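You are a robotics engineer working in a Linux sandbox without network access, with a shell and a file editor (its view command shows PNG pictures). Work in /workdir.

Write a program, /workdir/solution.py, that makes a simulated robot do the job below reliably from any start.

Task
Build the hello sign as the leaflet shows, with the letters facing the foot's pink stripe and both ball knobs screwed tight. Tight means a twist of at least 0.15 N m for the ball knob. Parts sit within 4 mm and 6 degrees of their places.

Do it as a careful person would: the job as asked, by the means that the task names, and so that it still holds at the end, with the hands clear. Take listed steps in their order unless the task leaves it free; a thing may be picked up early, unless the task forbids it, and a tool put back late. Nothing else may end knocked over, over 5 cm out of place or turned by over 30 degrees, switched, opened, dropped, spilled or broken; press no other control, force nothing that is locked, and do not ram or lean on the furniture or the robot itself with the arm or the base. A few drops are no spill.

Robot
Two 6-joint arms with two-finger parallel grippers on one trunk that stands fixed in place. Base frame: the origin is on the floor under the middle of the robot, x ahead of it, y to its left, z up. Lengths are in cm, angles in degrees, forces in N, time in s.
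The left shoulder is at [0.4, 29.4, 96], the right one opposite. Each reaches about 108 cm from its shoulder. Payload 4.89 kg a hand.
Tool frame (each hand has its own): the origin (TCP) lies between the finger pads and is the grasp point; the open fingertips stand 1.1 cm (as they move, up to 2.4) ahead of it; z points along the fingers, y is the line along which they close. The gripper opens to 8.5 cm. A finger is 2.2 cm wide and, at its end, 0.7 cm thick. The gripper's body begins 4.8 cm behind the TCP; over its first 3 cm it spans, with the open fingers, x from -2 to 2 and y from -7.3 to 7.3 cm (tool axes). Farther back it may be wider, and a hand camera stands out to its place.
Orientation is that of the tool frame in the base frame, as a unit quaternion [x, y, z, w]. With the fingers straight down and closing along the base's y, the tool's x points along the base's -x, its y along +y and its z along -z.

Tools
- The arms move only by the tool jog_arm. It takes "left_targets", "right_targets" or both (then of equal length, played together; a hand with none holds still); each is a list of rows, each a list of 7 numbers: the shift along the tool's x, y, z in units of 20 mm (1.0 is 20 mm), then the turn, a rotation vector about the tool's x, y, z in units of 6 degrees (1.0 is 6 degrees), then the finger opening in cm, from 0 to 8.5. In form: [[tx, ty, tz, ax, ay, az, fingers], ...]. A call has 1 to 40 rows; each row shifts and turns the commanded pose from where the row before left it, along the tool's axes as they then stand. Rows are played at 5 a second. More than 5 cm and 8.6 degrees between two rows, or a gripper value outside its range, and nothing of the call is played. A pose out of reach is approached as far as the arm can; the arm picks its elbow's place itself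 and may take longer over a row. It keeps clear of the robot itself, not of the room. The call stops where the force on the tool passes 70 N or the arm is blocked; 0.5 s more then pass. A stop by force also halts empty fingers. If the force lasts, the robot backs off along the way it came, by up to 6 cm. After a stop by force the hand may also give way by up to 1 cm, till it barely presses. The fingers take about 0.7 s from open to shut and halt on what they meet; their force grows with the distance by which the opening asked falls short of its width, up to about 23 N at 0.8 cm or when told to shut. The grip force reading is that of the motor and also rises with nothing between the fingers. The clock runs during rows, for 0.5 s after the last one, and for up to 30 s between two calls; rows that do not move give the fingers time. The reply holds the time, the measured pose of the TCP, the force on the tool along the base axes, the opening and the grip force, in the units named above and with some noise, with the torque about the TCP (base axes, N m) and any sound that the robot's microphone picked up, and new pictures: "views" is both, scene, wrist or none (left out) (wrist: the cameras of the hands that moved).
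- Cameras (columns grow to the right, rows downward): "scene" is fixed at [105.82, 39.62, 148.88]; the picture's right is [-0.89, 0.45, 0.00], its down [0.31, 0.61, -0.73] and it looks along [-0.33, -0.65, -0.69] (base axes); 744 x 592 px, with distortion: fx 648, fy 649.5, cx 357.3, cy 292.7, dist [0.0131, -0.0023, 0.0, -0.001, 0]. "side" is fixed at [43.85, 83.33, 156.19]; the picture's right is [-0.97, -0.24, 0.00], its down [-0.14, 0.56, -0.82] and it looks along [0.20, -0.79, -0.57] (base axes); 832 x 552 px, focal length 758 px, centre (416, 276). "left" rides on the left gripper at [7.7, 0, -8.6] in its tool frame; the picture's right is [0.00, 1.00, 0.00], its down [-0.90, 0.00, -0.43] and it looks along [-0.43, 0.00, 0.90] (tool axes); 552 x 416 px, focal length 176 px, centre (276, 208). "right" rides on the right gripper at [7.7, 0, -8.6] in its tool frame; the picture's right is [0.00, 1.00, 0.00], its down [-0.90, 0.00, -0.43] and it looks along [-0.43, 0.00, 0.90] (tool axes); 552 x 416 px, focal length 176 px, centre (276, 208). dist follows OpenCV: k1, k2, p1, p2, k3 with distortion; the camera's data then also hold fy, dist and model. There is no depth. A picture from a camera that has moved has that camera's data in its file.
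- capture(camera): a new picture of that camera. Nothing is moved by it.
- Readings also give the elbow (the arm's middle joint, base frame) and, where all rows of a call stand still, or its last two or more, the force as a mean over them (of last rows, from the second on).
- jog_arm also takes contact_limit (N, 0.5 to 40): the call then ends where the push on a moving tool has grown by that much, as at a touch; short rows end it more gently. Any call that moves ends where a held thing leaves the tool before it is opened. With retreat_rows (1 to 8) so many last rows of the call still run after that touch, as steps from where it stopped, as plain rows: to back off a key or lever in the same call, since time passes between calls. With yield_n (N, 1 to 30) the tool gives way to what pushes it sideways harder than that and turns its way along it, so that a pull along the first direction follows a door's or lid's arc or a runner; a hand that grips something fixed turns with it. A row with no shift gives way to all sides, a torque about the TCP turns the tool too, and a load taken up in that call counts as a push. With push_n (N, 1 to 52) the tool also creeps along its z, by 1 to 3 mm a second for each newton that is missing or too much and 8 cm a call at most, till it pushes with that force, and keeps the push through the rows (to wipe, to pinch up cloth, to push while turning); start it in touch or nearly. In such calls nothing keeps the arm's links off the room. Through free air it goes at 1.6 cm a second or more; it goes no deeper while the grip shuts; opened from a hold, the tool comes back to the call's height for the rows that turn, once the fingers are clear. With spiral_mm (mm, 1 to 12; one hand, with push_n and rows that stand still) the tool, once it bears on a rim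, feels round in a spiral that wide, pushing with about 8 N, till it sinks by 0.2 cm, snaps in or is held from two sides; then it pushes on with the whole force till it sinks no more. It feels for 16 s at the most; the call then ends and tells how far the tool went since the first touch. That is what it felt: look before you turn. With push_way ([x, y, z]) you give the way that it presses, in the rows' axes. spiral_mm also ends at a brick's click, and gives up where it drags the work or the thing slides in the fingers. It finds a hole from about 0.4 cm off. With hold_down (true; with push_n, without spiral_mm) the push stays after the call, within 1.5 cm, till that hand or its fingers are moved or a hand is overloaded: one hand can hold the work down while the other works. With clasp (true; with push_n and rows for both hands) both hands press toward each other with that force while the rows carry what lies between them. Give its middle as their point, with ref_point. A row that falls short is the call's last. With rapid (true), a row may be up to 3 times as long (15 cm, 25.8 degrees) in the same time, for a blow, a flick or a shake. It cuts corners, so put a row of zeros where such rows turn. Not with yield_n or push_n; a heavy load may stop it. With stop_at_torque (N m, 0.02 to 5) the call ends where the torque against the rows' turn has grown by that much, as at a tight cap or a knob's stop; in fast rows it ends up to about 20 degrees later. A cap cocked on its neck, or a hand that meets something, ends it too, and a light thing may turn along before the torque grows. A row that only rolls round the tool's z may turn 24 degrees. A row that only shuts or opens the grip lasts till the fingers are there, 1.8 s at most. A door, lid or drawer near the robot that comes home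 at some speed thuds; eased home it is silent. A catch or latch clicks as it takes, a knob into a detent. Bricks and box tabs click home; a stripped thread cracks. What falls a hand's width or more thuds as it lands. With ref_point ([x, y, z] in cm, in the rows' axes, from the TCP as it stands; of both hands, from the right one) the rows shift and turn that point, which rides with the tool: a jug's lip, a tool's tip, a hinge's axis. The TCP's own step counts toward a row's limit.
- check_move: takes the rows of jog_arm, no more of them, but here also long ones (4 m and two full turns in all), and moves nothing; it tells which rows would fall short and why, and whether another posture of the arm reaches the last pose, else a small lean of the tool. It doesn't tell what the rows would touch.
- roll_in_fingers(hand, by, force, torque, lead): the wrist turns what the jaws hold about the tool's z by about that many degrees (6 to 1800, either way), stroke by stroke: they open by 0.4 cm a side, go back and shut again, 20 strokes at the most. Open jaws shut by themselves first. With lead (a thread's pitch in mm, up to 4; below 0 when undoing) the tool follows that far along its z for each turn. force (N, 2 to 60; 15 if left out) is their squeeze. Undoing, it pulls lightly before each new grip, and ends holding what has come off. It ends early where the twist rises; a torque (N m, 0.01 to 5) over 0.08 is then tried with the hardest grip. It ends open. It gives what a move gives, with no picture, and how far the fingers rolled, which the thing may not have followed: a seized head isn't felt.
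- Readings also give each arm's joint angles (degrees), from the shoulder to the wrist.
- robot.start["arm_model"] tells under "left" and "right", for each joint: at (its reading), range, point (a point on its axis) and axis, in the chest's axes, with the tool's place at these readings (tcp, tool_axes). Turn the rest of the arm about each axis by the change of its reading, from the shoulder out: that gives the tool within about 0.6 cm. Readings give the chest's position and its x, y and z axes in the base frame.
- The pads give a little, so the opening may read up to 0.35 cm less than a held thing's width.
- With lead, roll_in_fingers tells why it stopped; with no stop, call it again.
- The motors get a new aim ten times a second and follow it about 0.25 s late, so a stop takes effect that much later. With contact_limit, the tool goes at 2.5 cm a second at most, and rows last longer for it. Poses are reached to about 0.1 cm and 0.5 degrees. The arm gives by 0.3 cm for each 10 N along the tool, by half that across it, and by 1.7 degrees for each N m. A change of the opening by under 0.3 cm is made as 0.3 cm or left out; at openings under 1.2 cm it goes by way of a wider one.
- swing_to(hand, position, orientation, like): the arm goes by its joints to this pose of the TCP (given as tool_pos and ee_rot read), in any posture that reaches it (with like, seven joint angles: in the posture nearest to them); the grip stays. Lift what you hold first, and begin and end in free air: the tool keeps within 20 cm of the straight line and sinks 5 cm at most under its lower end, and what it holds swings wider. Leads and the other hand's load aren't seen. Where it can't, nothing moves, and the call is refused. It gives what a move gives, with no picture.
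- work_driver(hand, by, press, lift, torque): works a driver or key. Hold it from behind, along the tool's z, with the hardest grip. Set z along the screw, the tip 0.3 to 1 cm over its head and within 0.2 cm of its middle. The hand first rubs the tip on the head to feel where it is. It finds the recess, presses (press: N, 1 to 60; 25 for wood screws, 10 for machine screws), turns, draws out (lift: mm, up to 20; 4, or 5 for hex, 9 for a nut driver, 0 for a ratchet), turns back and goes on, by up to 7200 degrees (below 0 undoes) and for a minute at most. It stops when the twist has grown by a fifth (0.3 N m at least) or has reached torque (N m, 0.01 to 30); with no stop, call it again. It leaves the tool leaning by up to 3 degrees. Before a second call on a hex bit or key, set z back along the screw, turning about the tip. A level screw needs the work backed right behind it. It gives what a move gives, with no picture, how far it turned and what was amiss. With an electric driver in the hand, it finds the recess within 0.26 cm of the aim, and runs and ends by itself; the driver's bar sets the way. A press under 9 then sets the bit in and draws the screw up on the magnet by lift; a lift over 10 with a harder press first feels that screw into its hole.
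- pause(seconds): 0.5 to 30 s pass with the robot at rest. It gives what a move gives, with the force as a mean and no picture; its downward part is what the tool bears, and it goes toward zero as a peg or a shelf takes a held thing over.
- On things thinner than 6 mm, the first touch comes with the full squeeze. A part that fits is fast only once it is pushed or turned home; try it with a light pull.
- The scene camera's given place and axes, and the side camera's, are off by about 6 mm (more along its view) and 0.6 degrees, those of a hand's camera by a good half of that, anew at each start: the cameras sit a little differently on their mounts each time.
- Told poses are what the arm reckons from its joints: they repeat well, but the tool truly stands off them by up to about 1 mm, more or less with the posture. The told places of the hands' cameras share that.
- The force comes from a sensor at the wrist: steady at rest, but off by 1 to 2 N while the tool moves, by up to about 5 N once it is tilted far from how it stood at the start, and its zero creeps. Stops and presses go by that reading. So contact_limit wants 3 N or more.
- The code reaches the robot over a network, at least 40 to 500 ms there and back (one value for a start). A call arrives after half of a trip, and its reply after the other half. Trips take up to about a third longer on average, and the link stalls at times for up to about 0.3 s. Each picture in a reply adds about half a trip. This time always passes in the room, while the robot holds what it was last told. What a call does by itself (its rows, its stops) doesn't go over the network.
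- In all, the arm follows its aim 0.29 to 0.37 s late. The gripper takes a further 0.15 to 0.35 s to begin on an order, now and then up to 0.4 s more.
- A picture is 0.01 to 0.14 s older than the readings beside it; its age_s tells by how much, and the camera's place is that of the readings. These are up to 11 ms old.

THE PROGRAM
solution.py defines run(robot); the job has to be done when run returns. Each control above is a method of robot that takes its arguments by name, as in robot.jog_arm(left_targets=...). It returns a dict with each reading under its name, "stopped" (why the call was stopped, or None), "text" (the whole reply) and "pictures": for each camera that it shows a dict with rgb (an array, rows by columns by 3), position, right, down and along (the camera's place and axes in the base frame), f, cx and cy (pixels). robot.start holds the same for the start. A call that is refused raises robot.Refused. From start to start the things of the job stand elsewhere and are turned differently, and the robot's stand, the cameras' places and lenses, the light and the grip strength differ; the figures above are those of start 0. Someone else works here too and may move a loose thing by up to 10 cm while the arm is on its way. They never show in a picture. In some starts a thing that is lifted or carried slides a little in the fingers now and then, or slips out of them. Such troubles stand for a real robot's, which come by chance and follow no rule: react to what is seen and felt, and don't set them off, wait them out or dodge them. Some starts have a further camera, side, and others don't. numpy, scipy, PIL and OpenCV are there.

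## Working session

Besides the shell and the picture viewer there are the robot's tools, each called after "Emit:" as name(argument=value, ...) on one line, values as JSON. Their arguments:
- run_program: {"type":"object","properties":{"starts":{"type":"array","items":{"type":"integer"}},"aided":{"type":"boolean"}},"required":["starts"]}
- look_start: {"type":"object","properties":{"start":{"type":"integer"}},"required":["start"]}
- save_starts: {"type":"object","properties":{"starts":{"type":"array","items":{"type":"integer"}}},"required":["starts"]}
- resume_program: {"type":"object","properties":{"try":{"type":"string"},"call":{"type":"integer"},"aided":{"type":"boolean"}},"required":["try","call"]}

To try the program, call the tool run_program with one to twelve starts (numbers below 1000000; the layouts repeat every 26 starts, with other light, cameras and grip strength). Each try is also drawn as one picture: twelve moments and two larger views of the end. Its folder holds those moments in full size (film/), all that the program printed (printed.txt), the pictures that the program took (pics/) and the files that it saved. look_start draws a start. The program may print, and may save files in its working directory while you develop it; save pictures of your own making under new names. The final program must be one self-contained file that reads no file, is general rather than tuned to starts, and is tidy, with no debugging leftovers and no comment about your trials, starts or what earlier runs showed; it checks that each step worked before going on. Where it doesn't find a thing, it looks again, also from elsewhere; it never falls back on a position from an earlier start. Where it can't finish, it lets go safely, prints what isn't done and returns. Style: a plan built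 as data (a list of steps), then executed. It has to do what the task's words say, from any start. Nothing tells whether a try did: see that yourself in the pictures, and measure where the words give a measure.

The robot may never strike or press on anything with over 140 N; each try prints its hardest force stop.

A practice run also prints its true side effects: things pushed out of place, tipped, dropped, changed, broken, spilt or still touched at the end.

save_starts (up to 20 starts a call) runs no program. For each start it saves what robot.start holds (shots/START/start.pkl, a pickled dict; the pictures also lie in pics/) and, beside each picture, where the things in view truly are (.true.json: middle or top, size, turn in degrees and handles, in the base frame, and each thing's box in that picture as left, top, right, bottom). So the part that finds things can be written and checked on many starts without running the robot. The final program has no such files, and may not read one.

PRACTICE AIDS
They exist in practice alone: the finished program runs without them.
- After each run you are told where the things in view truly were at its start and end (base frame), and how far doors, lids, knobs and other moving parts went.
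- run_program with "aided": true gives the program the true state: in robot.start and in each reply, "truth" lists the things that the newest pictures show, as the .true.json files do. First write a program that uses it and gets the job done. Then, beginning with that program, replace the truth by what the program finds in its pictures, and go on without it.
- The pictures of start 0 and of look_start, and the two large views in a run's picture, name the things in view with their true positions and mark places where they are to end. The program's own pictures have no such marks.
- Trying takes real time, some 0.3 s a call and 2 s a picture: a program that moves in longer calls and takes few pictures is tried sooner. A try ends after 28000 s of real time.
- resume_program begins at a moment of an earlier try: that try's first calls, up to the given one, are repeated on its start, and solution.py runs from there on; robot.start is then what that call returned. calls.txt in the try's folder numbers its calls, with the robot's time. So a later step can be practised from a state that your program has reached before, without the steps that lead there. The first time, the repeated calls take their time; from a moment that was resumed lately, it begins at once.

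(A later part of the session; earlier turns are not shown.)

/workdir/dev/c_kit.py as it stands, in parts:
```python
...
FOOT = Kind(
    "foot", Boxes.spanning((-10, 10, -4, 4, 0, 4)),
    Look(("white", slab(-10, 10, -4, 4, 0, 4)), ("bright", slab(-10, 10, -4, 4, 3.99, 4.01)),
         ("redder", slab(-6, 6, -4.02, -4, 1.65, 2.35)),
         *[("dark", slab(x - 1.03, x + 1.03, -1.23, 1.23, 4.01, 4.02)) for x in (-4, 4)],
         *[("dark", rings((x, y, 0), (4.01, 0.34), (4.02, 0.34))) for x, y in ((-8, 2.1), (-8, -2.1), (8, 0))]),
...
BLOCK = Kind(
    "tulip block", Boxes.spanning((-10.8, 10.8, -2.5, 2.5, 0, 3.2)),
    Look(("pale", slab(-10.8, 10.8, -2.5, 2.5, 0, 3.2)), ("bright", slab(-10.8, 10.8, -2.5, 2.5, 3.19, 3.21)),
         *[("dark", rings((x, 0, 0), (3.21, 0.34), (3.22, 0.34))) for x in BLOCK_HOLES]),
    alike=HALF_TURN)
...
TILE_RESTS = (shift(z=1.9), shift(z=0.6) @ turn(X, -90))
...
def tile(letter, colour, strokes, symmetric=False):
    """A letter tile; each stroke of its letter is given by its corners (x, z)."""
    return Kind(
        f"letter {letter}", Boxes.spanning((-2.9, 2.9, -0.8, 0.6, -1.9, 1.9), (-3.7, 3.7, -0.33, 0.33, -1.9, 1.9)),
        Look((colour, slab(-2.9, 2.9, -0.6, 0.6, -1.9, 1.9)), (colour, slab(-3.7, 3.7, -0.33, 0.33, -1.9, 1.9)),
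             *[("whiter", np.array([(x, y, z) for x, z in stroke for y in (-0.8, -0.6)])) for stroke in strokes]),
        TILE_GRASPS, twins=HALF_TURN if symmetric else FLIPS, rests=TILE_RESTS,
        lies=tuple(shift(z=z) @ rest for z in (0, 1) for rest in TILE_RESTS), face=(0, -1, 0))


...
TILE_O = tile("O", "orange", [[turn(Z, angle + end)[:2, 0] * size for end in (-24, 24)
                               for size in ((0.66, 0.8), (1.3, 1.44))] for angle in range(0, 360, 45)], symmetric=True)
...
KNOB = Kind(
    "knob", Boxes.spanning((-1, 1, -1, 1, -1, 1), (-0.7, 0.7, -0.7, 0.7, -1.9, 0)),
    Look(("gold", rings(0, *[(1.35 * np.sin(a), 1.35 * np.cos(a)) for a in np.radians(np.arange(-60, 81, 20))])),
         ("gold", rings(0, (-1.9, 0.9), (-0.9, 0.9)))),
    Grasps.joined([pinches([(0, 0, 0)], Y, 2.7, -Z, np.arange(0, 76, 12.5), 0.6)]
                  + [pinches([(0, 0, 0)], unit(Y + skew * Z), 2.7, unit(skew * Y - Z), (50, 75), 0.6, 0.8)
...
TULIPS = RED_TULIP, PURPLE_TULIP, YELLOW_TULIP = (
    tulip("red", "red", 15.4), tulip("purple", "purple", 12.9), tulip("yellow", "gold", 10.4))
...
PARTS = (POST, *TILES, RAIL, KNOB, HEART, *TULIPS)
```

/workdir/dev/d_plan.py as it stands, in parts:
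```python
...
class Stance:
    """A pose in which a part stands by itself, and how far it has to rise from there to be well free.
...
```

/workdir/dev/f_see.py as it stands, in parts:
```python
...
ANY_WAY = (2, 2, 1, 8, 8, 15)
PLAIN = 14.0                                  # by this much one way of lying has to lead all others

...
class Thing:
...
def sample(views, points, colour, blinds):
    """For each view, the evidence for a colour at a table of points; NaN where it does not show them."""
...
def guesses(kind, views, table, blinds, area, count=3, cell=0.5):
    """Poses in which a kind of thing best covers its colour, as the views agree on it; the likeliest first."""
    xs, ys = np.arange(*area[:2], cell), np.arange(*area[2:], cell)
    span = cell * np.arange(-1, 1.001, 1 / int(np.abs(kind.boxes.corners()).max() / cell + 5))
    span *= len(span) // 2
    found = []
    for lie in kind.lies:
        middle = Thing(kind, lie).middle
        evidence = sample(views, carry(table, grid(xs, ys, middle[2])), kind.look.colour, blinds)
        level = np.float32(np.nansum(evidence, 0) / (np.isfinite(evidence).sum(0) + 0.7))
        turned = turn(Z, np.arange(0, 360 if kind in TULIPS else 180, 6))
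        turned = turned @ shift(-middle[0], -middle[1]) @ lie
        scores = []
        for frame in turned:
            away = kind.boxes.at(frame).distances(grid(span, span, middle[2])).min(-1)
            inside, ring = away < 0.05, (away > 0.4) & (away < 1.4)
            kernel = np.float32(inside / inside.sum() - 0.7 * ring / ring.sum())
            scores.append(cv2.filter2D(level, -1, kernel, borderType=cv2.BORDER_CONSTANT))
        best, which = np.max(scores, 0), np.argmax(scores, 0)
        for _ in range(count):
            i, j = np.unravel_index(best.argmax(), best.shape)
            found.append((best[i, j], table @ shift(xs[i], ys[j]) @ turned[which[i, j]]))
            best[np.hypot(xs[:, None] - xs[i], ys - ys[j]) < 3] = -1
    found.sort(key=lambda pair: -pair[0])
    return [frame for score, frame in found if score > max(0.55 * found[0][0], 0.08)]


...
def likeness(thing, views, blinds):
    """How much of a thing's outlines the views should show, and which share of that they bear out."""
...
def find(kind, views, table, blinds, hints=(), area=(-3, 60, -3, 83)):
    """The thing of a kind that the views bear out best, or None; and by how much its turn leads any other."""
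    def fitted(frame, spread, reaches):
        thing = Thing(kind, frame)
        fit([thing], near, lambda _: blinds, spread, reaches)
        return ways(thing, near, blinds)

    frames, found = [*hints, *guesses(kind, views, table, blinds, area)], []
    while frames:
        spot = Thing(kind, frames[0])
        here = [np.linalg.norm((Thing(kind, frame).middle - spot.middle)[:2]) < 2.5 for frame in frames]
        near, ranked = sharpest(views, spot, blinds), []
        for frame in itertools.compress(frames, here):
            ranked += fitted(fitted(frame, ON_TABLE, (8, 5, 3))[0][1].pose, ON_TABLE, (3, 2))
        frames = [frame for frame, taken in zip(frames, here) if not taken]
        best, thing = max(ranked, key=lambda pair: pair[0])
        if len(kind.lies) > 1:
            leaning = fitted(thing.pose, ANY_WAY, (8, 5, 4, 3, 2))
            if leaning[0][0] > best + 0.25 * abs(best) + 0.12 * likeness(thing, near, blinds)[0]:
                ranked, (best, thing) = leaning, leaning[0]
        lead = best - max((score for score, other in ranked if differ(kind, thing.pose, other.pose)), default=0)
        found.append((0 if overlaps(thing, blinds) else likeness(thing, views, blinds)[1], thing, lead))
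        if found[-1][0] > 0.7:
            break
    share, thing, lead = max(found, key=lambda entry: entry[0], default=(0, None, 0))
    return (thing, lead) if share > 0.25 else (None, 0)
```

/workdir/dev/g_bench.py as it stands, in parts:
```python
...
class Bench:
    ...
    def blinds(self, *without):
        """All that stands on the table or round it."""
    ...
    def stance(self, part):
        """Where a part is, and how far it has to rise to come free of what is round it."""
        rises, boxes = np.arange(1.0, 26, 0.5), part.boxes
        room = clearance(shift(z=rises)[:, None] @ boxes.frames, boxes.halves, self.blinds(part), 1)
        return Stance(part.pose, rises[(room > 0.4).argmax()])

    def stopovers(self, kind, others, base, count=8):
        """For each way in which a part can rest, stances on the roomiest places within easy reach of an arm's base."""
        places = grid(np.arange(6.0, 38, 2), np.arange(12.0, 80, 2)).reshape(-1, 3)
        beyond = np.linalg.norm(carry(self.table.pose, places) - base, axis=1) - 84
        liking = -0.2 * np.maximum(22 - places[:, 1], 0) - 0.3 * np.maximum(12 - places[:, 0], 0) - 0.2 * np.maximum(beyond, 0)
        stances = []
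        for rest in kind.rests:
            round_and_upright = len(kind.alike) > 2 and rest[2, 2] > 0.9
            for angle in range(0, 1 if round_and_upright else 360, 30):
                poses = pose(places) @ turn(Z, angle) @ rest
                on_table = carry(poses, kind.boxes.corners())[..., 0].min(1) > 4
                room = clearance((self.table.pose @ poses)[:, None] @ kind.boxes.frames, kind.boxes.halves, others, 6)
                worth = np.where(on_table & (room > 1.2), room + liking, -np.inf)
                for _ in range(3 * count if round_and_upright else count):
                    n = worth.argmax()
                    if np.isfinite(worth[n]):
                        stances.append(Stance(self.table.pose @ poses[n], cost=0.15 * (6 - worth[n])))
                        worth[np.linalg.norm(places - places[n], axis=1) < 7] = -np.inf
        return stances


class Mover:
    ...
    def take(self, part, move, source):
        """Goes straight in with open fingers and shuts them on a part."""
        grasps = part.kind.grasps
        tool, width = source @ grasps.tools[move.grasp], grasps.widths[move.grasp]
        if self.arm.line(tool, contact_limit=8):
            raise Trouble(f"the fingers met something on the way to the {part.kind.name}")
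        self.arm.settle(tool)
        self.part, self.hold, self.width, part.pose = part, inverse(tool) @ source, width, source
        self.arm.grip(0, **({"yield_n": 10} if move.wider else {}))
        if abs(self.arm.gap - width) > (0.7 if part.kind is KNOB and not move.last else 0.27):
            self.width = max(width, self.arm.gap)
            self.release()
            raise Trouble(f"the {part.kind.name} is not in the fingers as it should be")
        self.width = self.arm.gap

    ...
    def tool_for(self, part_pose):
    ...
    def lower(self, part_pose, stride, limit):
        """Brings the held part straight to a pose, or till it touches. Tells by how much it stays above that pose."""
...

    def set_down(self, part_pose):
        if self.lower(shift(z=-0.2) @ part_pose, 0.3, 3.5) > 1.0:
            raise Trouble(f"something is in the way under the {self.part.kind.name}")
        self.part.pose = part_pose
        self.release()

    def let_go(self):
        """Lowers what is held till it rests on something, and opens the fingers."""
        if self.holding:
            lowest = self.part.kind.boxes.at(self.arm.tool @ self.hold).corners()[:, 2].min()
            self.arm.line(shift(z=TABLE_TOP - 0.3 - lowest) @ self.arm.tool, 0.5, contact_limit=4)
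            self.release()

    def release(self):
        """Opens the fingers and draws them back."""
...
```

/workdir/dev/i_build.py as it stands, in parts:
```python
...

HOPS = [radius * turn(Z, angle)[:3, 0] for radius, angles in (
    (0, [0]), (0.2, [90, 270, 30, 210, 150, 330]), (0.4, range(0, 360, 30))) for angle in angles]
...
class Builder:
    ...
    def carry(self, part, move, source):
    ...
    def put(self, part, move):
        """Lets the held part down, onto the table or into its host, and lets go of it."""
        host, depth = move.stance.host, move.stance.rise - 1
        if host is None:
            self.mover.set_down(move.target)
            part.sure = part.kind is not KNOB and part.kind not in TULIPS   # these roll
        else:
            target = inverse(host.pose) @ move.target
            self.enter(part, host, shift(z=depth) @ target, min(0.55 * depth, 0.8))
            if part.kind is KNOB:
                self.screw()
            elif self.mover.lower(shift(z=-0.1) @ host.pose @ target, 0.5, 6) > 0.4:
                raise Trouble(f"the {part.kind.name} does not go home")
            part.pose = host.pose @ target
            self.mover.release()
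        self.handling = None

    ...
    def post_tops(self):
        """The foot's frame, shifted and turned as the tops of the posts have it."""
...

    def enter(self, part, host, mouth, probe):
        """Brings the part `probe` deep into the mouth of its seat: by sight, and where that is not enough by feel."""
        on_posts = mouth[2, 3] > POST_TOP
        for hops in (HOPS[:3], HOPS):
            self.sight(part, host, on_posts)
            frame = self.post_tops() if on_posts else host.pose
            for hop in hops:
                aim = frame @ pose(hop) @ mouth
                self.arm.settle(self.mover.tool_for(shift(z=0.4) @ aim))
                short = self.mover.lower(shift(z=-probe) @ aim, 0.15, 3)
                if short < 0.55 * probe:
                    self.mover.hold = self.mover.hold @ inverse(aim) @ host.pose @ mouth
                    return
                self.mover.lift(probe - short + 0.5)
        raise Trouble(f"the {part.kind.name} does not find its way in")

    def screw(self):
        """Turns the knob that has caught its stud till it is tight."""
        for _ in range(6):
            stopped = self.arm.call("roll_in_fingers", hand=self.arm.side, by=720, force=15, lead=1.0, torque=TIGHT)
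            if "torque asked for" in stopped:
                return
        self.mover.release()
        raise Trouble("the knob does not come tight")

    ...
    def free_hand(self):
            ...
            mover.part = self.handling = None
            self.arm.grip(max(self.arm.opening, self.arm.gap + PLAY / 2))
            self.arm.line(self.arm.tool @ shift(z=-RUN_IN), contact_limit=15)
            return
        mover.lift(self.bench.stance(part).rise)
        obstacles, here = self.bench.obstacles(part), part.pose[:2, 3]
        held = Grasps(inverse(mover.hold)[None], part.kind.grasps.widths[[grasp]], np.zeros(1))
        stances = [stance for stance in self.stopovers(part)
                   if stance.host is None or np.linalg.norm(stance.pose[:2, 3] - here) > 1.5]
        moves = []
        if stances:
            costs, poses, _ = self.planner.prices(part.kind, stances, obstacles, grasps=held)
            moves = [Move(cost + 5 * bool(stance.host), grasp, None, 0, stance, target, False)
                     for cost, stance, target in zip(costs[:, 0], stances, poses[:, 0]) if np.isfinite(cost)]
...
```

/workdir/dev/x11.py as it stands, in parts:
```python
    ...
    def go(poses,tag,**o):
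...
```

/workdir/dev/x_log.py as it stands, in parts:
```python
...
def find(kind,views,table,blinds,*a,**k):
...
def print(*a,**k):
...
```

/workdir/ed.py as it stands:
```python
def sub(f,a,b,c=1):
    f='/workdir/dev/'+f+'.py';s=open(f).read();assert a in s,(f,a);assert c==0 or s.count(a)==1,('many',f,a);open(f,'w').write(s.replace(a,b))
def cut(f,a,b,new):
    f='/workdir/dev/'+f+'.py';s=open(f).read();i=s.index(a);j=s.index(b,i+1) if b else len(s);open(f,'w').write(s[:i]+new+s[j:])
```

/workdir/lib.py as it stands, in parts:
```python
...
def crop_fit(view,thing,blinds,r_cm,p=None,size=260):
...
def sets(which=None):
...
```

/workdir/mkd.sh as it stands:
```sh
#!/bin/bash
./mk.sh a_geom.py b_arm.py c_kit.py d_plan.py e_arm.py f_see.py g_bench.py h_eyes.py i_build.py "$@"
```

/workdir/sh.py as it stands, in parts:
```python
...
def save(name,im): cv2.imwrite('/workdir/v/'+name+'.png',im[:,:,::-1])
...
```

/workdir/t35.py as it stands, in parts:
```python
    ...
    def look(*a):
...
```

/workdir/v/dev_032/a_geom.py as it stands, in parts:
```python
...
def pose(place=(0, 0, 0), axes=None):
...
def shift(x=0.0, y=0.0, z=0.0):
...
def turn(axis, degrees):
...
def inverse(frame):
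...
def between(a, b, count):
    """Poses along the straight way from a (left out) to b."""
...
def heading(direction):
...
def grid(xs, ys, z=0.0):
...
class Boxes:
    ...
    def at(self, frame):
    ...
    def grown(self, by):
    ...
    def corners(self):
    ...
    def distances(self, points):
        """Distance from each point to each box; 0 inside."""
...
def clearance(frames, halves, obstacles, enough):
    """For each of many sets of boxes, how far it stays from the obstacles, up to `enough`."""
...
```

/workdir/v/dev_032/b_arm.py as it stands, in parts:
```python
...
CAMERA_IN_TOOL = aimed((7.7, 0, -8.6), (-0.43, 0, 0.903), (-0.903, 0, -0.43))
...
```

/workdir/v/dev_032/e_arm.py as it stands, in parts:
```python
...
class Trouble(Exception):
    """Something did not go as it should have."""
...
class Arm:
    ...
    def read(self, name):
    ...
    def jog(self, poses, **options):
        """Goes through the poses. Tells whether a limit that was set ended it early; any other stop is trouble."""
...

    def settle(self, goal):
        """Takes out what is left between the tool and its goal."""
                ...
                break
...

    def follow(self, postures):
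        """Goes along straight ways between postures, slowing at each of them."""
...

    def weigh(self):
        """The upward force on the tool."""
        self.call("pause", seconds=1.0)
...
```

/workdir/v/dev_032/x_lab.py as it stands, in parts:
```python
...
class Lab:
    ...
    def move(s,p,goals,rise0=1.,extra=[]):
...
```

View /workdir/v/a.png

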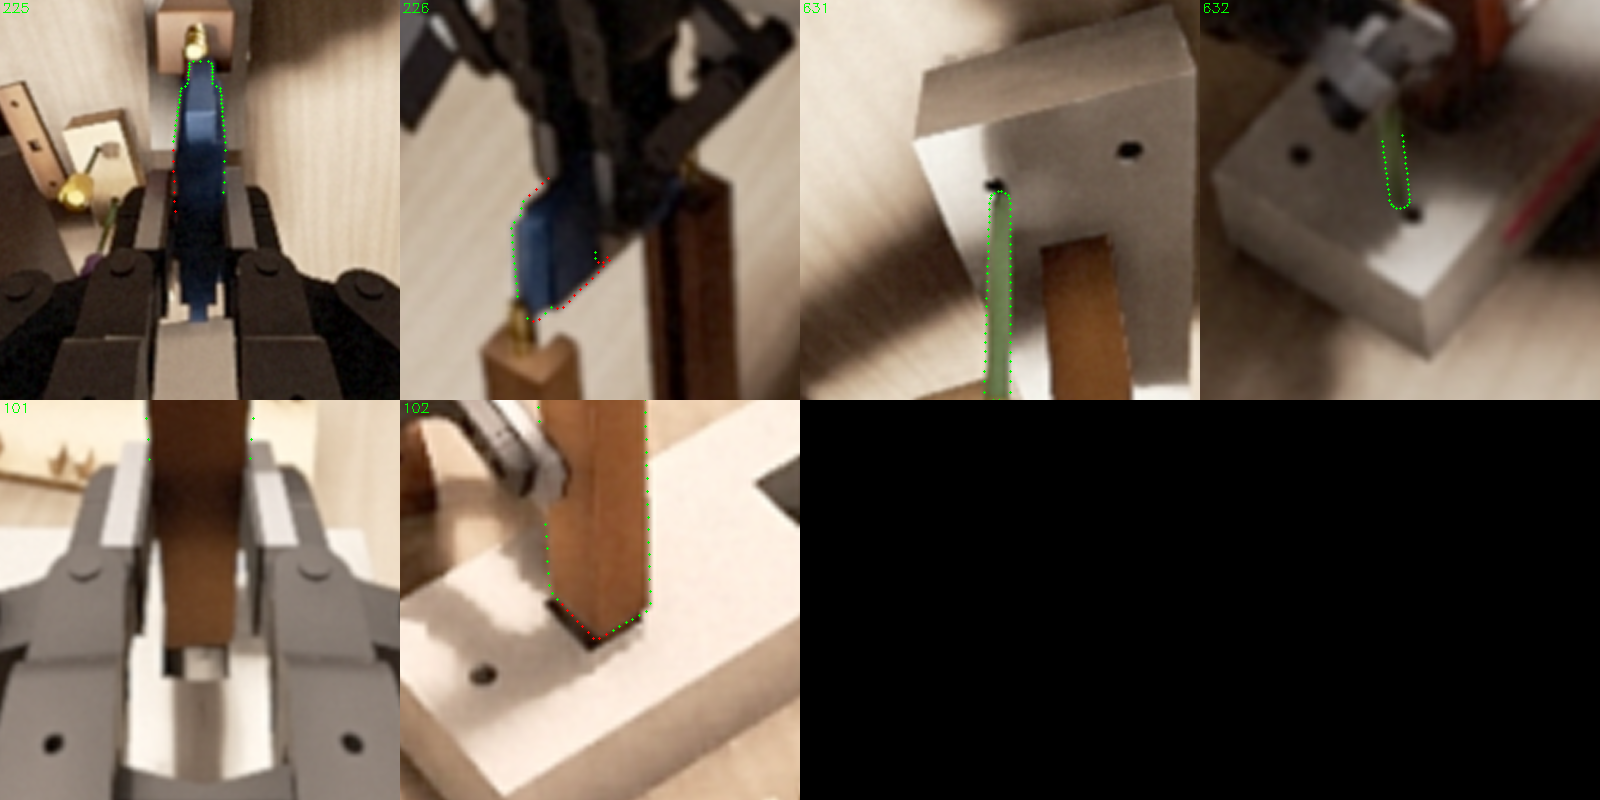

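```bash
cd /workdir; cp -r dev v/dev_034; cat > e1.py <<'E'
from ed import *
cut('e_arm','    def settle(','    def follow(','')
cut('e_arm','\n    def weigh(',None,'')
sub('g_bench','        self.arm.settle(tool)\n','')
sub('g_bench','''        """Where a part is, and how far it has to rise to come free of what is round it."""
        rises, boxes = np.arange(1.0, 26, 0.5), part.boxes
        room = clearance(shift(z=rises)[:, None] @ boxes.frames, boxes.halves, self.blinds(part), 1)
        return Stance(part.pose, rises[(room > 0.4).argmax()])
''','''        """Where a part is, what it is plugged into, and how far it has to rise to come free of what is round it."""
        rises, boxes = np.arange(1.0, 26, 0.5), part.boxes
        room = clearance(shift(z=rises)[:, None] @ boxes.frames, boxes.halves, self.blinds(part), 1)
        hosts = [thing for thing in self.of(FOOT) + self.of(BLOCK) if thing is not part and part.pose[2, 2] > 0.98
                 and thing.boxes.grown(-0.4).distances(part.pose[:3, 3]).min() == 0]
        return Stance(part.pose, rises[(room > 0.4).argmax()], host=next(iter(hosts), None))
''')
cut('i_build','HOPS = [','IN_HAND','''HOPS = np.array([   # along the hand camera's line of sight, across it, and the turn
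    (0, 0, 0), (0.2, 0, 0), (-0.2, 0, 0), (0, 0, 2.2), (0, 0, -2.2), *(0.2 * turn(Z, [60, 240, 120, 300])[:, :3, 0]),
    (0, 0, 4.4), (0, 0, -4.4), *(0.4 * turn(Z, np.arange(12) * 150)[:, :3, 0])])
''')
cut('i_build','    def enter(','    def screw(','''    def enter(self, part, host, mouth, probe):
        """Brings the part `probe` deep into the mouth of its seat: by sight, and where that is not enough by feel."""
        on_posts = mouth[2, 3] > POST_TOP
        hops = HOPS[HOPS[:, 2] == 0] if len(part.kind.alike) > 2 else HOPS
        for count in (5, len(hops)):
            self.sight(part, host, on_posts)
            found = self.mover.feel_in((self.post_tops() if on_posts else host.pose) @ mouth, probe, hops, count)
            if found is not None:
                self.mover.hold = self.mover.hold @ inverse(found) @ host.pose @ mouth
                return
        raise Trouble(f"the {part.kind.name} does not find its way in")

''')
sub('g_bench','''    def set_down(self, part_pose):
''','''    def feel_in(self, mouth, probe, hops, count):
        """Lets the held part down at places round a mouth, and from then on round any where it sinks deeper.

        Gives the pose at which it went in, or None.
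        """
        sight = heading((mouth - self.arm.tool @ CAMERA_IN_TOOL)[:3, 3])
        centre, least, tried, raised = np.zeros(3), np.inf, [], []
        for _ in range(count):
            tried.append(next(hop for hop in centre + hops
                              if all(np.linalg.norm((hop - old) * (1, 1, 0.08)) > 0.1 for old in tried)))
            along, across, angle = tried[-1]
            aim = pose(mouth[:3, 3]) @ turn(Z, sight) @ shift(along, across) @ turn(Z, angle - sight) @ pose(axes=mouth[:3, :3])
            above = self.tool_for(shift(z=0.6) @ aim)
            self.arm.jog([*raised, *between([self.arm.tool, *raised][-1], above, 2)])
            short = self.lower(shift(z=-probe) @ aim, 0.15, 3)
            if short < 0.55 * probe:
                return aim
            if short < least - 0.08:
                centre, least = tried[-1], short
            raised = [shift(z=probe - short + 0.6) @ self.arm.tool]
        self.arm.jog(raised)
        return None

    def set_down(self, part_pose):
''')
sub('i_build','''self.mover.lower(shift(z=-0.1) @ host.pose @ target, 0.5, 6) > 0.4:''','''self.mover.lower(shift(z=-0.1) @ host.pose @ target, 0.5, 5) > max(0.45, depth - GUIDED):''')
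sub('i_build','TIGHT =','GUIDED = 1.9        # what is in this deep slides home by itself\nTIGHT =')
E
python3 e1.py; grep -n "settle" dev/[a-i]_*.py; python3 mkr.py 33 3 615; tail -3 runs/033_start3/calls.txt; grep -n "^ *61[3-7]" runs/033_start3/calls.txt | cut -c1-150
```

```text
033_start3
719 1603.6 s jog_arm
720 1605.0 s jog_arm
721 1610.3 s jog_arm
613:613 1444.0 s jog_arm
614:614 1446.1 s jog_arm
615:615 1446.2 s capture
616:616 1448.3 s jog_arm
617:617 1450.2 s jog_arm
```

Emit:
resume_program(try="033_start3", call=615, aided=true)

```text
start 3: the program ran to its end; ended at 1597 s after 77 calls; force stops 0; side effects: none; picture: runs/035_start3/film.png
truly, at the start (base frame, cm): sign foot middle [74.8, -33.7, 76.0], turned -102.0 degrees; grooved post middle [89.6, -18.6, 75.2], turned 177.0 degrees; grooved post middle [90.6, -51.2, 75.2], turned -6.0 degrees; letter tile middle [84.5, -38.4, 75.9], turned -101.0 degrees; letter tile middle [74.8, 6.2, 75.9], turned 24.0 degrees; letter tile middle [98.9, -11.7, 75.9], turned 101.0 degrees; letter tile middle [66.0, -23.2, 75.9], turned -99.0 degrees; letter tile middle [77.3, -17.1, 75.9], turned -176.0 degrees; top rail middle [57.6, -41.4, 74.6], turned 93.0 degrees; heart topper middle [64.0, -58.7, 78.3], turned -90.0 degrees; wooden tulip middle [64.1, -53.1, 82.3], turned -90.0 degrees; wooden tulip middle [64.0, -42.0, 79.8], turned -90.0 degrees; wooden tulip middle [63.9, -47.7, 81.1], turned -90.0 degrees; ball knob middle [60.0, -24.4, 75.3], turned 146.0 degrees; ball knob middle [72.3, -53.0, 75.3], turned 147.0 degrees; tile holder middle [72.5, -9.0, 75.1], turned -90.0 degrees
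truly, at the end (base frame, cm): sign foot middle [74.8, -33.7, 76.0], turned -102.0 degrees; grooved post middle [75.6, -29.8, 87.0], turned -102.0 degrees; grooved post middle [74.0, -37.5, 87.0], turned 77.0 degrees; letter tile middle [74.7, -33.6, 79.9], turned -102.0 degrees; letter tile middle [74.7, -33.6, 87.5], turned -101.0 degrees; letter tile middle [74.7, -33.6, 83.7], turned -101.0 degrees; letter tile middle [74.7, -33.6, 91.3], turned -101.0 degrees; letter tile middle [74.7, -33.6, 95.1], turned -102.0 degrees; top rail middle [74.9, -33.7, 97.7], turned 79.0 degrees; heart topper middle [74.8, -33.7, 99.5], turned -101.0 degrees; wooden tulip middle [78.4, -26.4, 82.3], turned -177.0 degrees; wooden tulip middle [74.3, -25.6, 79.8], turned -132.0 degrees; wooden tulip middle [73.2, -41.4, 81.1], turned 46.0 degrees; ball knob middle [75.7, -29.4, 99.9], turned 171.0 degrees; ball knob middle [74.0, -37.8, 99.9], turned -136.0 degrees
```

```bash
cd /workdir; python3 lg.py 35; python3 lg.py 35 615 720 | grep "lower\|sight.*tulip\|confirm.*tulip"| cut -c1-170; cat runs/035_start3/printed.txt
```

```text
== uns/035_start3
REFIT 667 check_bench purple tulip False like 77 0.30 moved 0.00 0.0 -> [0.05 -0.09 -0.07] yaw 157 tilt 0/1
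621:yellow 642:red 675:purple
END 692 1596.9 cpu 6
REFIT 629 sight yellow tulip True like 77 0.91 moved 0.15 0.6 | [-0.12 -0.24 0.04] yaw 11 tilt 0/0 -> [-0.07 -0.17 -0.02] yaw 11 tilt 1/0
631 line<lower<feel_in<enter<put 10 {cl: 3} 1477.4 [74.8, -24.81, 87.69] [-0.5, 0.4, -1.0] 2.38
632 line<lower<put<build_in<do 6 {cl: 5} 1479.3 [74.76, -24.82, 86.3] [-0.3, 0.0, -1.0] 2.38 stopped in row 6 TOUCH
REFIT 636 confirm yellow tulip True like 55 0.60 moved 0.26 0.0 | [0.1 0.14 -0.01] yaw 15 tilt 0/0 -> [0.1 0.07 0.23] yaw 15 tilt 0/0
REFIT 651 sight red tulip True like 114 0.80 moved 0.16 0.5 | [0.09 -0.04 0.21] yaw -105 tilt 0/0 -> [0.03 -0.09 0.26] yaw -105 tilt 0/0
653 line<lower<feel_in<enter<put 10 {cl: 3} 1525.8 [78.77, -24.82, 92.93] [-0.2, 1.1, -1.4] 2.31
654 line<lower<put<build_in<do 6 {cl: 5} 1528.0 [78.81, -24.78, 90.5] [-0.8, 0.8, -0.6] 2.31 stopped in row 6 TOUCH
REFIT 660 confirm red tulip True like 51 0.92 moved 0.22 0.4 | [0.12 0.06 -0.01] yaw -105 tilt 0/1 -> [0.05 -0.07 0.15] yaw -105 tilt 0/1
REFIT 683 sight purple tulip True like 108 0.74 moved 0.33 1.1 | [0.25 0.12 -0.02] yaw 2 tilt 0/1 -> [0.14 -0.04 0.06] yaw 2 tilt 1/1
685 line<lower<feel_in<enter<put 10 {cl: 3} 1580.9 [72.83, -42.09, 90.1] [-0.4, -0.1, 0.4] 2.41
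686 line<lower<put<build_in<do 6 {cl: 5} 1582.9 [72.78, -42.07, 87.71] [0.2, 1.1, 4.5] 2.41
REFIT 691 confirm purple tulip True like 61 0.87 moved 0.16 0.5 | [0.07 -0.14 -0.07] yaw 2 tilt 0/1 -> [0.2 -0.05 -0.01] yaw 2 tilt 1/1
```

View /workdir/runs/035_start3/film.png

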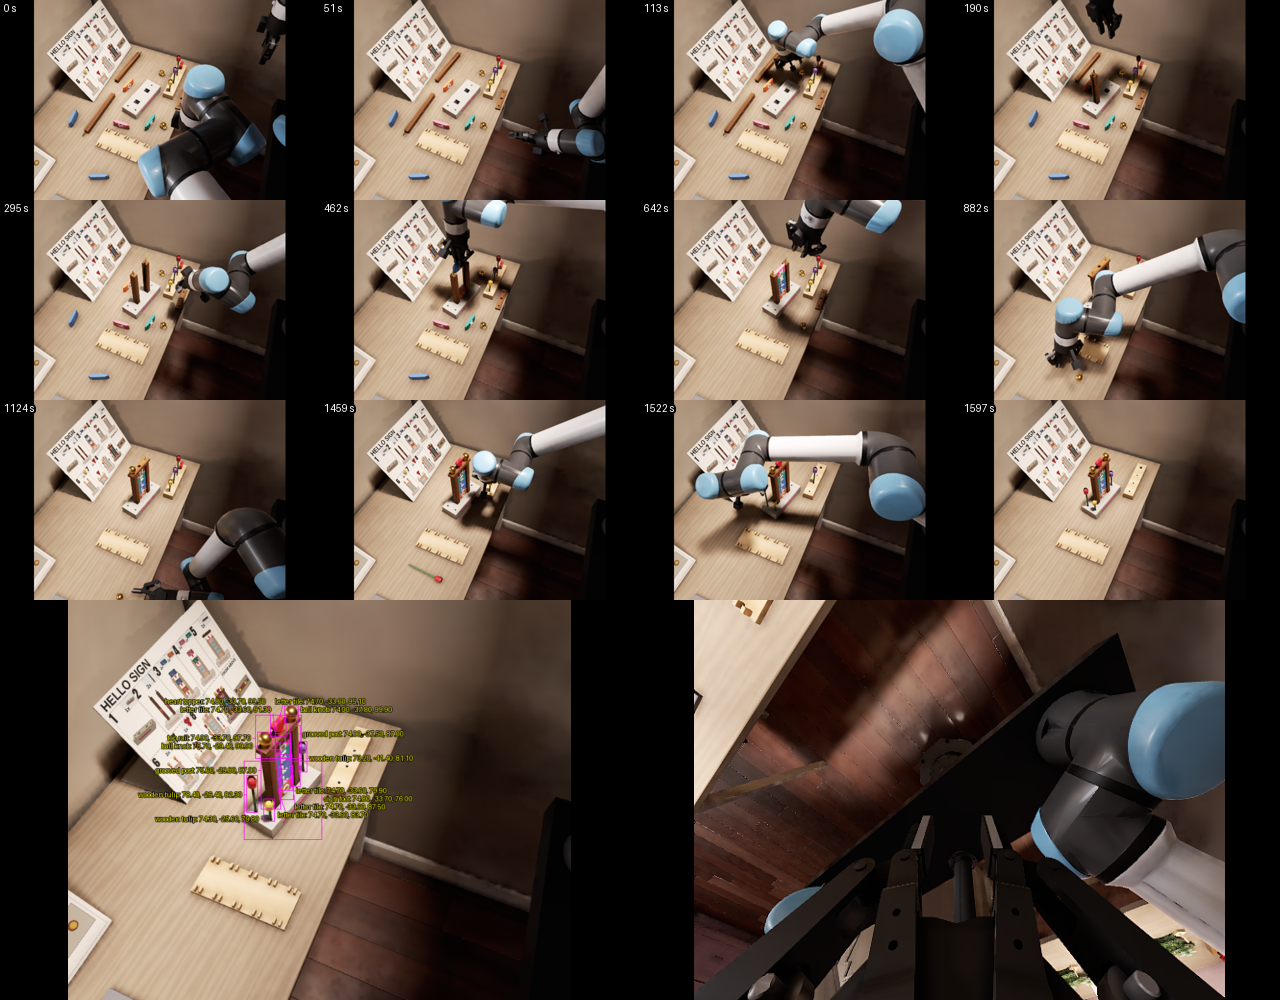

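```bash
cd /workdir; sed -i 's/GUIDED = 1.9 /GUIDED = 1.4 /' dev/i_build.py; sed -i 's/max(0.45, depth - GUIDED)/max(0.4, depth - GUIDED)/' dev/i_build.py; cat t23.py t24.py par.sh; python3 t23.py 5 24 25 21; ./par.sh mock.py 5 24 25
```

```text
__name__='x'
exec(open('mock.py').read())
def plan_img(i,things=None,s=4):
    tb=W[i][0];im=np.full((70*s,100*s,3),235,np.uint8)
    px=lambda p:np.int32(np.stack([(90-p[:,1])*s,(64-p[:,0])*s],1))
    cv2.rectangle(im,tuple(px(np.array([[0,0,0]]))[0].tolist()),tuple(px(np.array([[62,90,0]]))[0].tolist()),(200,180,140),1)
    col={'white':(255,255,255),'pale':(225,210,160),'brown':(150,90,40),'gold':(220,180,0),'orange':(255,120,0),'pink':(255,100,180),'red':(230,0,0),'teal':(0,170,150),'blue':(70,110,255),'purple':(150,60,220)}
    things=things or [Thing(KINDS[n],P) for n,P in W[i][1]]
    for t in sorted(things,key=lambda t:t.kind in PARTS):
        for k in range(len(t.boxes.frames)):
            h=cv2.convexHull(px(carry(inverse(tb),t.boxes.only([k]).corners())))
            cv2.fillConvexPoly(im,h,col[COLOURS[t.kind.look.colour]]);cv2.polylines(im,[h],True,(0,0,0),1)
        if t.kind is KNOB or t.kind.name.startswith('letter') or t.kind is FOOT:
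            d=(0,0,-3) if t.kind is KNOB else (0,-6 if t.kind is FOOT else -2,0)
            p=px(carry(inverse(tb)@t.pose,[(0,0,0),d]));cv2.line(im,tuple(p[0].tolist()),tuple(p[1].tolist()),(255,0,255),1)
    cv2.putText(im,f'{i} {(inverse(tb)@[6,-42 if i not in(5,21,22) else 42,0,1])[:2].round()}',(2,14),0,.5,(0,0,0),1)
    return im
if len(sys.argv)>1:sh.save('plans',sh.grid([plan_img(int(i)) for i in sys.argv[1:]],4))
__name__='x'
exec(open('mock.py').read())
def setup(i):
    global find_table
    r=Fake(i);r.i=i;find_table=lambda v:Thing(TABLE,W[i][0])
    b=Builder(r,make_plan());b.bench.things=[Thing(KINDS[n],P,True) for n,P in W[i][1]];b.bench.unknown=NOTHING;return b
def why(b,p,st=None,askew=True):
    st=st or b.bench.stance(p);B=b.bench;n=lambda o:int(np.isfinite(b.planner.prices(p.kind,[st],o,askew=askew)[0]).sum())
    far=Boxes.spanning((900,901,0,1,0,1));tb=B.table.boxes;room=Boxes.joined([tb,ROOM.at(B.table.pose)])
    fixed=Boxes.joined([room,*[t.boxes for t in B.things if t.kind not in PARTS and t is not p]])
    print('  ',p.kind.name,(inverse(B.table.pose)@st.pose)[:3,3],'free',n(far),'table',n(tb),'room',n(room),'fixed',n(fixed),'all',n(B.obstacles(p)),'| each',{t.kind.name:n(Boxes.joined([room,t.boxes])) for t in B.things if t is not p and n(Boxes.joined([room,t.boxes]))<n(room)*.7})
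if sys.argv[1:]:
  for a in sys.argv[1:]:
    i,k=a.split(':');b=setup(int(i));print(i)
    for p in b.bench.things:
        if k in p.kind.name:why(b,p)
#!/bin/bash
# par.sh script args... : two halves in parallel
export OMP_NUM_THREADS=1 OPENBLAS_NUM_THREADS=1
s=$1;shift;a=("$@");n=$(( (${#a[@]}+1)/2 ))
python3 $s ${a[@]:0:$n} > v/o1.txt 2>&1 & python3 $s ${a[@]:$n} > v/o2.txt 2>&1; wait; cat v/o1.txt v/o2.txt
Blocked: the hand cannot get at the knob
Not done: screw on the left knob; plug in the heart; plug in the yellow tulip; plug in the red tulip; plug in the purple tulip; draw the hand back
5 36s calls 200 rows 1407 pics 60 post post~ post O L L E H rail knob~ knob 
Blocked: the hand cannot get at the post
Not done: plug in the left post; plug in the right post; slide in the letter O; slide in the letter L; slide in the letter L; slide in the letter E; slide in the letter H; put on the top rail; screw on the left knob; screw on the right knob; plug in the heart; plug in the yellow tulip; plug in the red tulip; plug in the purple tulip; draw the hand back
24 27s calls 32 rows 329 pics 11 H^ 
Blocked: the hand cannot get at the rail
Not done: put on the top rail; screw on the left knob; screw on the right knob; plug in the heart; plug in the yellow tulip; plug in the red tulip; plug in the purple tulip; draw the hand back
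25 30s calls 190 rows 1356 pics 52 L^ post~ post post~ post O L L E H 
```

View /workdir/v/plans.png

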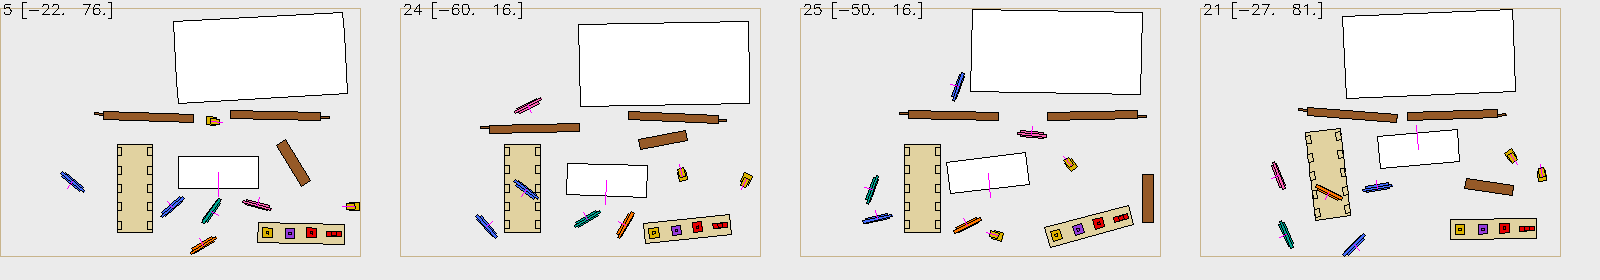

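```bash
cd /workdir; cat > e1.py <<'E'
from ed import *
cut('g_bench','    def set_down(','    def let_go(','''    def set_down(self, part_pose):
        """Lets the held part down and go. Tells whether it came to rest at the height expected."""
        short = self.lower(shift(z=-0.2) @ part_pose, 0.3, 3.5)
        if short > 3.5:
            raise Trouble(f"something is in the way under the {self.part.kind.name}")
        self.part.pose = part_pose
        self.release()
        return short < 0.8

''')
sub('i_build','''            self.mover.set_down(move.target)
            part.sure = part.kind is not KNOB and part.kind not in TULIPS   # these roll
''','''            part.sure = self.mover.set_down(move.target) and part.kind not in (KNOB, *TULIPS)   # these roll
''')
sub('i_build','''                   if stance.host is None or np.linalg.norm(stance.pose[:2, 3] - here) > 1.5]''','''                   if np.linalg.norm(stance.pose[:2, 3] - here) > (1.5 if stance.host else 6)]''')
sub('g_bench','''        beyond = np.linalg.norm(carry(self.table.pose, places) - base, axis=1) - 84
        liking = -0.2 * np.maximum(22 - places[:, 1], 0) - 0.3 * np.maximum(12 - places[:, 0], 0) - 0.2 * np.maximum(beyond, 0)
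''','''        far = np.linalg.norm(carry(self.table.pose, places) - base, axis=1)
        liking = -np.maximum([16 - places[:, 0], 22 - places[:, 1], places[:, 1] - 66, far - 82], 0).T @ (0.5, 0.2, 0.3, 0.25)
''')
sub('f_see','''    found = []
    for lie in kind.lies:
        middle = Thing(kind, lie).middle
        evidence = sample(views, carry(table, grid(xs, ys, middle[2])), kind.look.colour, blinds)
''','''    floors = np.max([top * (blinds.distances(carry(table, grid(xs, ys, top - 0.1))).min(-1) == 0) for top in TOPS], 0)
    found = []
    for lie in kind.lies:
        middle = Thing(kind, lie).middle
        floor = floors * (kind in PARTS and kind.boxes.at(lie).corners()[:, 2].min() < 0.3)
        evidence = sample(views, carry(table, grid(xs, ys, floor + middle[2])), kind.look.colour, blinds)
''')
sub('f_see','table @ shift(xs[i], ys[j]) @','table @ shift(xs[i], ys[j], floor[i, j]) @')
sub('f_see','PLAIN = 14.0','TOPS = (1.0, 3.2, 4.0)                        # of the holder, the block and the foot, on which a part may lie\nPLAIN = 14.0')
sub('c_kit','lies=tuple(shift(z=z) @ rest for z in (0, 1) for rest in TILE_RESTS)','lies=TILE_RESTS')
E
python3 e1.py; cat t35.py; time ./par.sh t35.py 3 26 27 28 29 30 31 32 33 34 35 36 37 2>&1 | tail -40
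```

```text
exec(open('lib.py').read())
import types
for n,V,b in sets([int(a) for a in sys.argv[1:]]):
    truth=b.things;V=V[:12];t0=time.time()
    e=Eyes.__new__(Eyes);e.bench=b;e.cameras={k:v.camera for v in V for k in [v.focal[0]>300]};good={k:c.error for k,c in e.cameras.items()}
    for c in e.cameras.values():c.error=np.zeros(6)
    k=[0];info={}
    def look(*a):
        e.views=list(V);k[0]+=1
        if k[0]>9:raise Trouble('missing')
    e.look=look;e.capture=lambda *a:None
    _find=globals().setdefault('_f0',find)
    def find(kind,views,*a):
        t,l=_f0(kind,views,*a)
        if t:info[t.pose.tobytes()]=l;t.l=l
        info['last']=(l,likeness(t,views,a[1])[1] if t else 0);return t,l
    def search(thing):
        if not e.spot(thing):print(n,'NONE',thing.kind.name);thing.pose=shift(z=-100)
        thing.info=info['last']
    e.search=search;e.survey();out=[]
    for t in b.things[1:]:
        o=min([x for x in truth if x.kind is t.kind],key=lambda x:np.linalg.norm(x.middle-t.middle));d=t.middle-o.middle
        a=min(apart(t.pose@l,o.pose)[1] for l in t.kind.alike);bad=np.abs(d).max()>.35 or a>8
        out.append(f"{t.kind.name.replace('letter ','')[:6]}:{t.info[0]:.0f}/{t.info[1]:.2f}"+(f" **{d} {a:.0f}**" if bad else ''))
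    print(n,'%.0fs'%(time.time()-t0),' '.join(out),flush=True)
26 21s foot:126/0.86 red tu:20/0.45 purple:23/0.47 yellow:64/0.64 tulip :232/0.68 tile h:420/0.71 heart:1/0.41 **[-0.06 -0.76  0.04] 1** H:67/0.90 E:24/0.83 L:27/0.87 O:28/0.75 L:21/0.94 post:7/0.91 post:23/0.72 rail:140/0.93 knob:26/0.81 knob:8/0.69 **[-0.03  0.09  0.52] 18**
27 19s foot:93/0.83 red tu:29/0.50 purple:52/0.63 yellow:66/0.68 tulip :240/0.70 tile h:385/0.69 heart:7/0.55 H:69/0.88 E:21/0.88 L:69/0.92 O:48/0.68 L:19/0.86 post:6/0.83 post:4/0.78 **[ 0.25 -0.23 -0.27] 15** rail:181/0.80 knob:41/0.86 knob:27/0.74
28 19s foot:113/0.90 red tu:11/0.41 purple:22/0.45 yellow:67/0.62 tulip :317/0.73 tile h:373/0.67 heart:5/0.65 H:65/0.88 E:24/0.75 L:22/0.88 O:18/0.27 **[ 1.58 -3.35  0.09] 165** L:31/0.87 post:23/0.88 post:15/0.92 rail:189/0.96 knob:18/0.78 knob:9/0.86 **[-0.25 -0.08  0.05] 45**
29 23s foot:107/0.81 red tu:23/0.47 purple:14/0.42 yellow:43/0.54 tulip :155/0.56 tile h:225/0.56 heart:12/0.79 H:56/0.68 E:21/0.86 L:21/0.98 O:54/0.58 L:19/0.85 **[-24.08  18.01  -0.05] 76** post:3/0.89 post:0/0.68 **[ 0.6  -1.36 -0.41] 180** rail:150/0.66 knob:34/0.82 knob:24/0.75
30 20s foot:95/0.79 red tu:29/0.51 purple:21/0.47 yellow:59/0.62 tulip :290/0.74 tile h:242/0.58 heart:8/0.60 H:34/0.78 E:26/0.77 L:20/0.85 O:35/0.70 L:6/0.75 post:4/0.75 post:17/0.66 rail:126/0.84 knob:26/0.79 knob:16/0.80 **[ 0.38 -0.36 -0.02] 70**
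31 20s foot:107/0.79 red tu:9/0.41 purple:17/0.46 yellow:67/0.64 tulip :330/0.80 tile h:398/0.65 heart:7/0.78 H:76/0.84 E:22/0.86 L:31/0.83 O:41/0.57 L:36/0.81 post:7/0.94 post:20/0.88 rail:150/0.96 knob:32/0.82 knob:4/0.82
3 21s foot:107/0.73 red tu:15/0.41 purple:-2/0.34 yellow:24/0.42 tulip :183/0.58 tile h:207/0.50 heart:22/0.75 H:42/0.68 E:25/0.70 L:21/0.68 O:54/0.57 L:18/0.58 post:7/0.72 post:3/0.94 rail:84/0.53 knob:14/0.78 knob:10/0.75
32 19s foot:83/0.78 red tu:18/0.44 purple:13/0.42 yellow:61/0.61 tulip :291/0.74 tile h:384/0.69 heart:11/0.61 H:34/0.87 E:27/0.78 L:28/0.80 O:50/0.87 L:25/0.83 post:6/0.88 post:20/0.74 rail:194/0.89 knob:25/0.85 knob:30/0.82
33 21s foot:82/0.86 red tu:32/0.53 purple:38/0.58 yellow:65/0.66 tulip :244/0.68 tile h:377/0.66 heart:3/0.51 **[-0.19  0.62  0.03] 2** H:59/0.87 E:21/0.91 L:24/0.91 O:63/0.75 L:27/0.92 post:5/0.90 post:1/0.72 **[ 0.33 -0.2  -0.2 ] 180** rail:221/0.92 knob:16/0.76 knob:2/0.63 **[-7.07 -4.36 -0.04] 25**
34 18s foot:85/0.80 red tu:32/0.53 purple:7/0.39 yellow:62/0.60 tulip :343/0.79 tile h:293/0.62 heart:10/0.74 H:48/0.93 E:48/0.95 L:3/0.87 O:56/0.70 L:28/0.95 post:20/0.86 post:20/0.73 rail:112/0.91 knob:18/0.82 knob:38/0.85
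35 21s foot:86/0.84 red tu:22/0.47 purple:19/0.44 yellow:57/0.60 tulip :277/0.69 tile h:257/0.58 heart:11/0.64 H:73/0.70 E:23/0.76 L:20/0.82 O:38/0.67 L:20/0.59 post:5/0.88 post:12/0.74 rail:129/0.94 knob:30/0.79 knob:12/0.70 **[0.36 0.11 0.64] 52**
36 19s foot:104/0.81 red tu:30/0.50 purple:18/0.44 yellow:66/0.62 tulip :306/0.71 tile h:417/0.68 heart:12/0.78 H:11/0.75 E:23/0.91 L:4/0.83 O:95/0.77 **[-0.05 -0.09 -0.  ] 180** L:43/0.84 post:16/0.92 post:8/0.95 rail:128/0.93 knob:6/0.72 **[-6.27 10.85  0.53] 91** knob:17/0.83
37 20s foot:61/0.77 red tu:7/0.38 purple:-3/0.33 yellow:37/0.51 tulip :150/0.60 tile h:187/0.54 heart:3/0.60 H:7/0.61 E:23/0.68 L:22/0.76 O:9/0.58 L:19/0.72 post:5/0.75 post:6/0.69 rail:187/0.87 knob:15/0.74 knob:0/0.60 **[ 0.48 -0.67 -0.02] 148**
real	2m23.924s
user	4m17.017s
sys	0m2.167s
```

```bash
cd /workdir; cat > t42.py <<'E'
exec(open('lib.py').read())
for n,V,b in sets([28]):
    t=b.of(TILE_O)[0];print(t.pose,likeness(t,V[:12],b.blinds(t)));bl=b.blinds(t)
    for g in guesses(TILE_O,V[:12],b.table.pose,bl,(-3,60,-3,83)):print(g[:3,3],g[2,:3])
    f,l=find(TILE_O,V[:12],b.table.pose,bl);print(f.pose,l,likeness(f,V[:12],bl))
    sh.save('a',sh.grid([crop_fit(v,t,bl,7,size=220) for v in V[:12]],6))
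E
python3 t42.py
```

```text
[[ 0.45  0.89  0.   74.09]
 [-0.89  0.45  0.   -8.35]
 [ 0.    0.    1.   76.8 ]
 [ 0.    0.    0.    1.  ]] (np.float64(471.57336038431583), np.float64(0.6254260541735372))
[75.46 -8.82 75.89] [ 0. -0.  1.]
[75.06 -7.32 74.59] [ 0. -1. -0.]
[ 74.96 -11.81  76.89] [ 0. -0.  1.]
[72.97 -5.78 75.89] [0. 0. 1.]
[[ -0.15  -0.99   0.    75.35]
 [  0.99  -0.15  -0.   -11.77]
 [  0.    -0.     1.    76.89]
 [  0.     0.     0.     1.  ]] 18.704509351579787 (np.float64(439.4858847624675), np.float64(0.26999114342546715))
```

View /workdir/v/a.png

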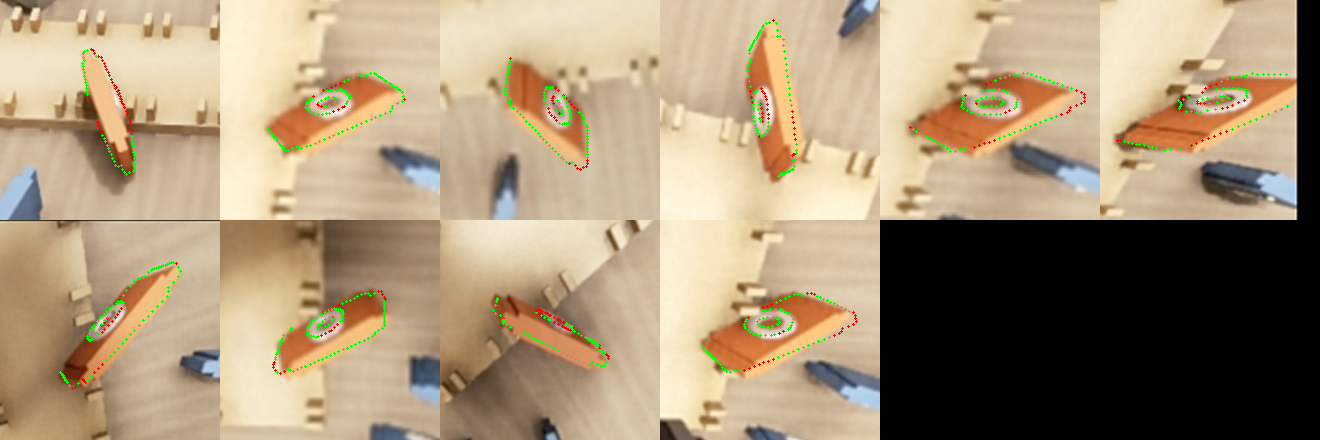

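```bash
cd /workdir; cat > e1.py <<'E'
from ed import *
cut('f_see','    floors = np.max(','        evidence = sample(views, carry(table, grid(xs, ys, floor','''    beside = np.max([top * (blinds.distances(carry(table, grid(xs, ys, top - 0.1))).min(-1) == 0) for top in TOPS], 0)
    beside = cv2.dilate(beside, np.ones((7, 7)))
    found = []
    for lie, floor in itertools.product(kind.lies, (0 * beside, beside)):
        middle = Thing(kind, lie).middle
        if floor.any() and (kind not in PARTS or kind.boxes.at(lie).corners()[:, 2].min() > 0.3):
            continue
''')
sub('f_see','''        best, which = np.max(scores, 0), np.argmax(scores, 0)
''','''        best, which = np.max(scores, 0) * (floor >= floor.any()), np.argmax(scores, 0)
''')
sub('f_see','''    return (thing, lead) if share > 0.25 else (None, 0)''','''    return (thing, lead * (share > 0.45 or kind in TULIPS)) if share > 0.25 else (None, 0)''')
E
python3 e1.py; python3 t42.py; (./par.sh t35.py 3 26 27 28 29 30 31 32 33 34 35 36 37 > v/t35.txt 2>&1 &) ; ./mkd.sh x_log.py
```

```text
[[ 0.45  0.89  0.   74.09]
 [-0.89  0.45  0.   -8.35]
 [ 0.    0.    1.   76.8 ]
 [ 0.    0.    0.    1.  ]] (np.float64(471.57336038431583), np.float64(0.6254260541735372))
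[74.96 -9.32 76.89] [ 0. -0.  1.]
[75.46 -8.82 75.89] [ 0. -0.  1.]
[75.06 -7.82 75.59] [ 0. -1. -0.]
[72.97 -5.78 75.89] [0. 0. 1.]
[74.56 -5.82 74.59] [ 0. -1. -0.]
[ 75.46 -11.84  75.89] [ 0. -0.  1.]
[ 74.96 -12.32  76.89] [ 0. -0.  1.]
[[ 0.42 -0.   -0.91 75.1 ]
 [-0.91 -0.   -0.42 -7.49]
 [-0.    1.   -0.   75.59]
 [ 0.    0.    0.    1.  ]] 0.0 (np.float64(463.5366423963197), np.float64(0.2922887583276106))
```

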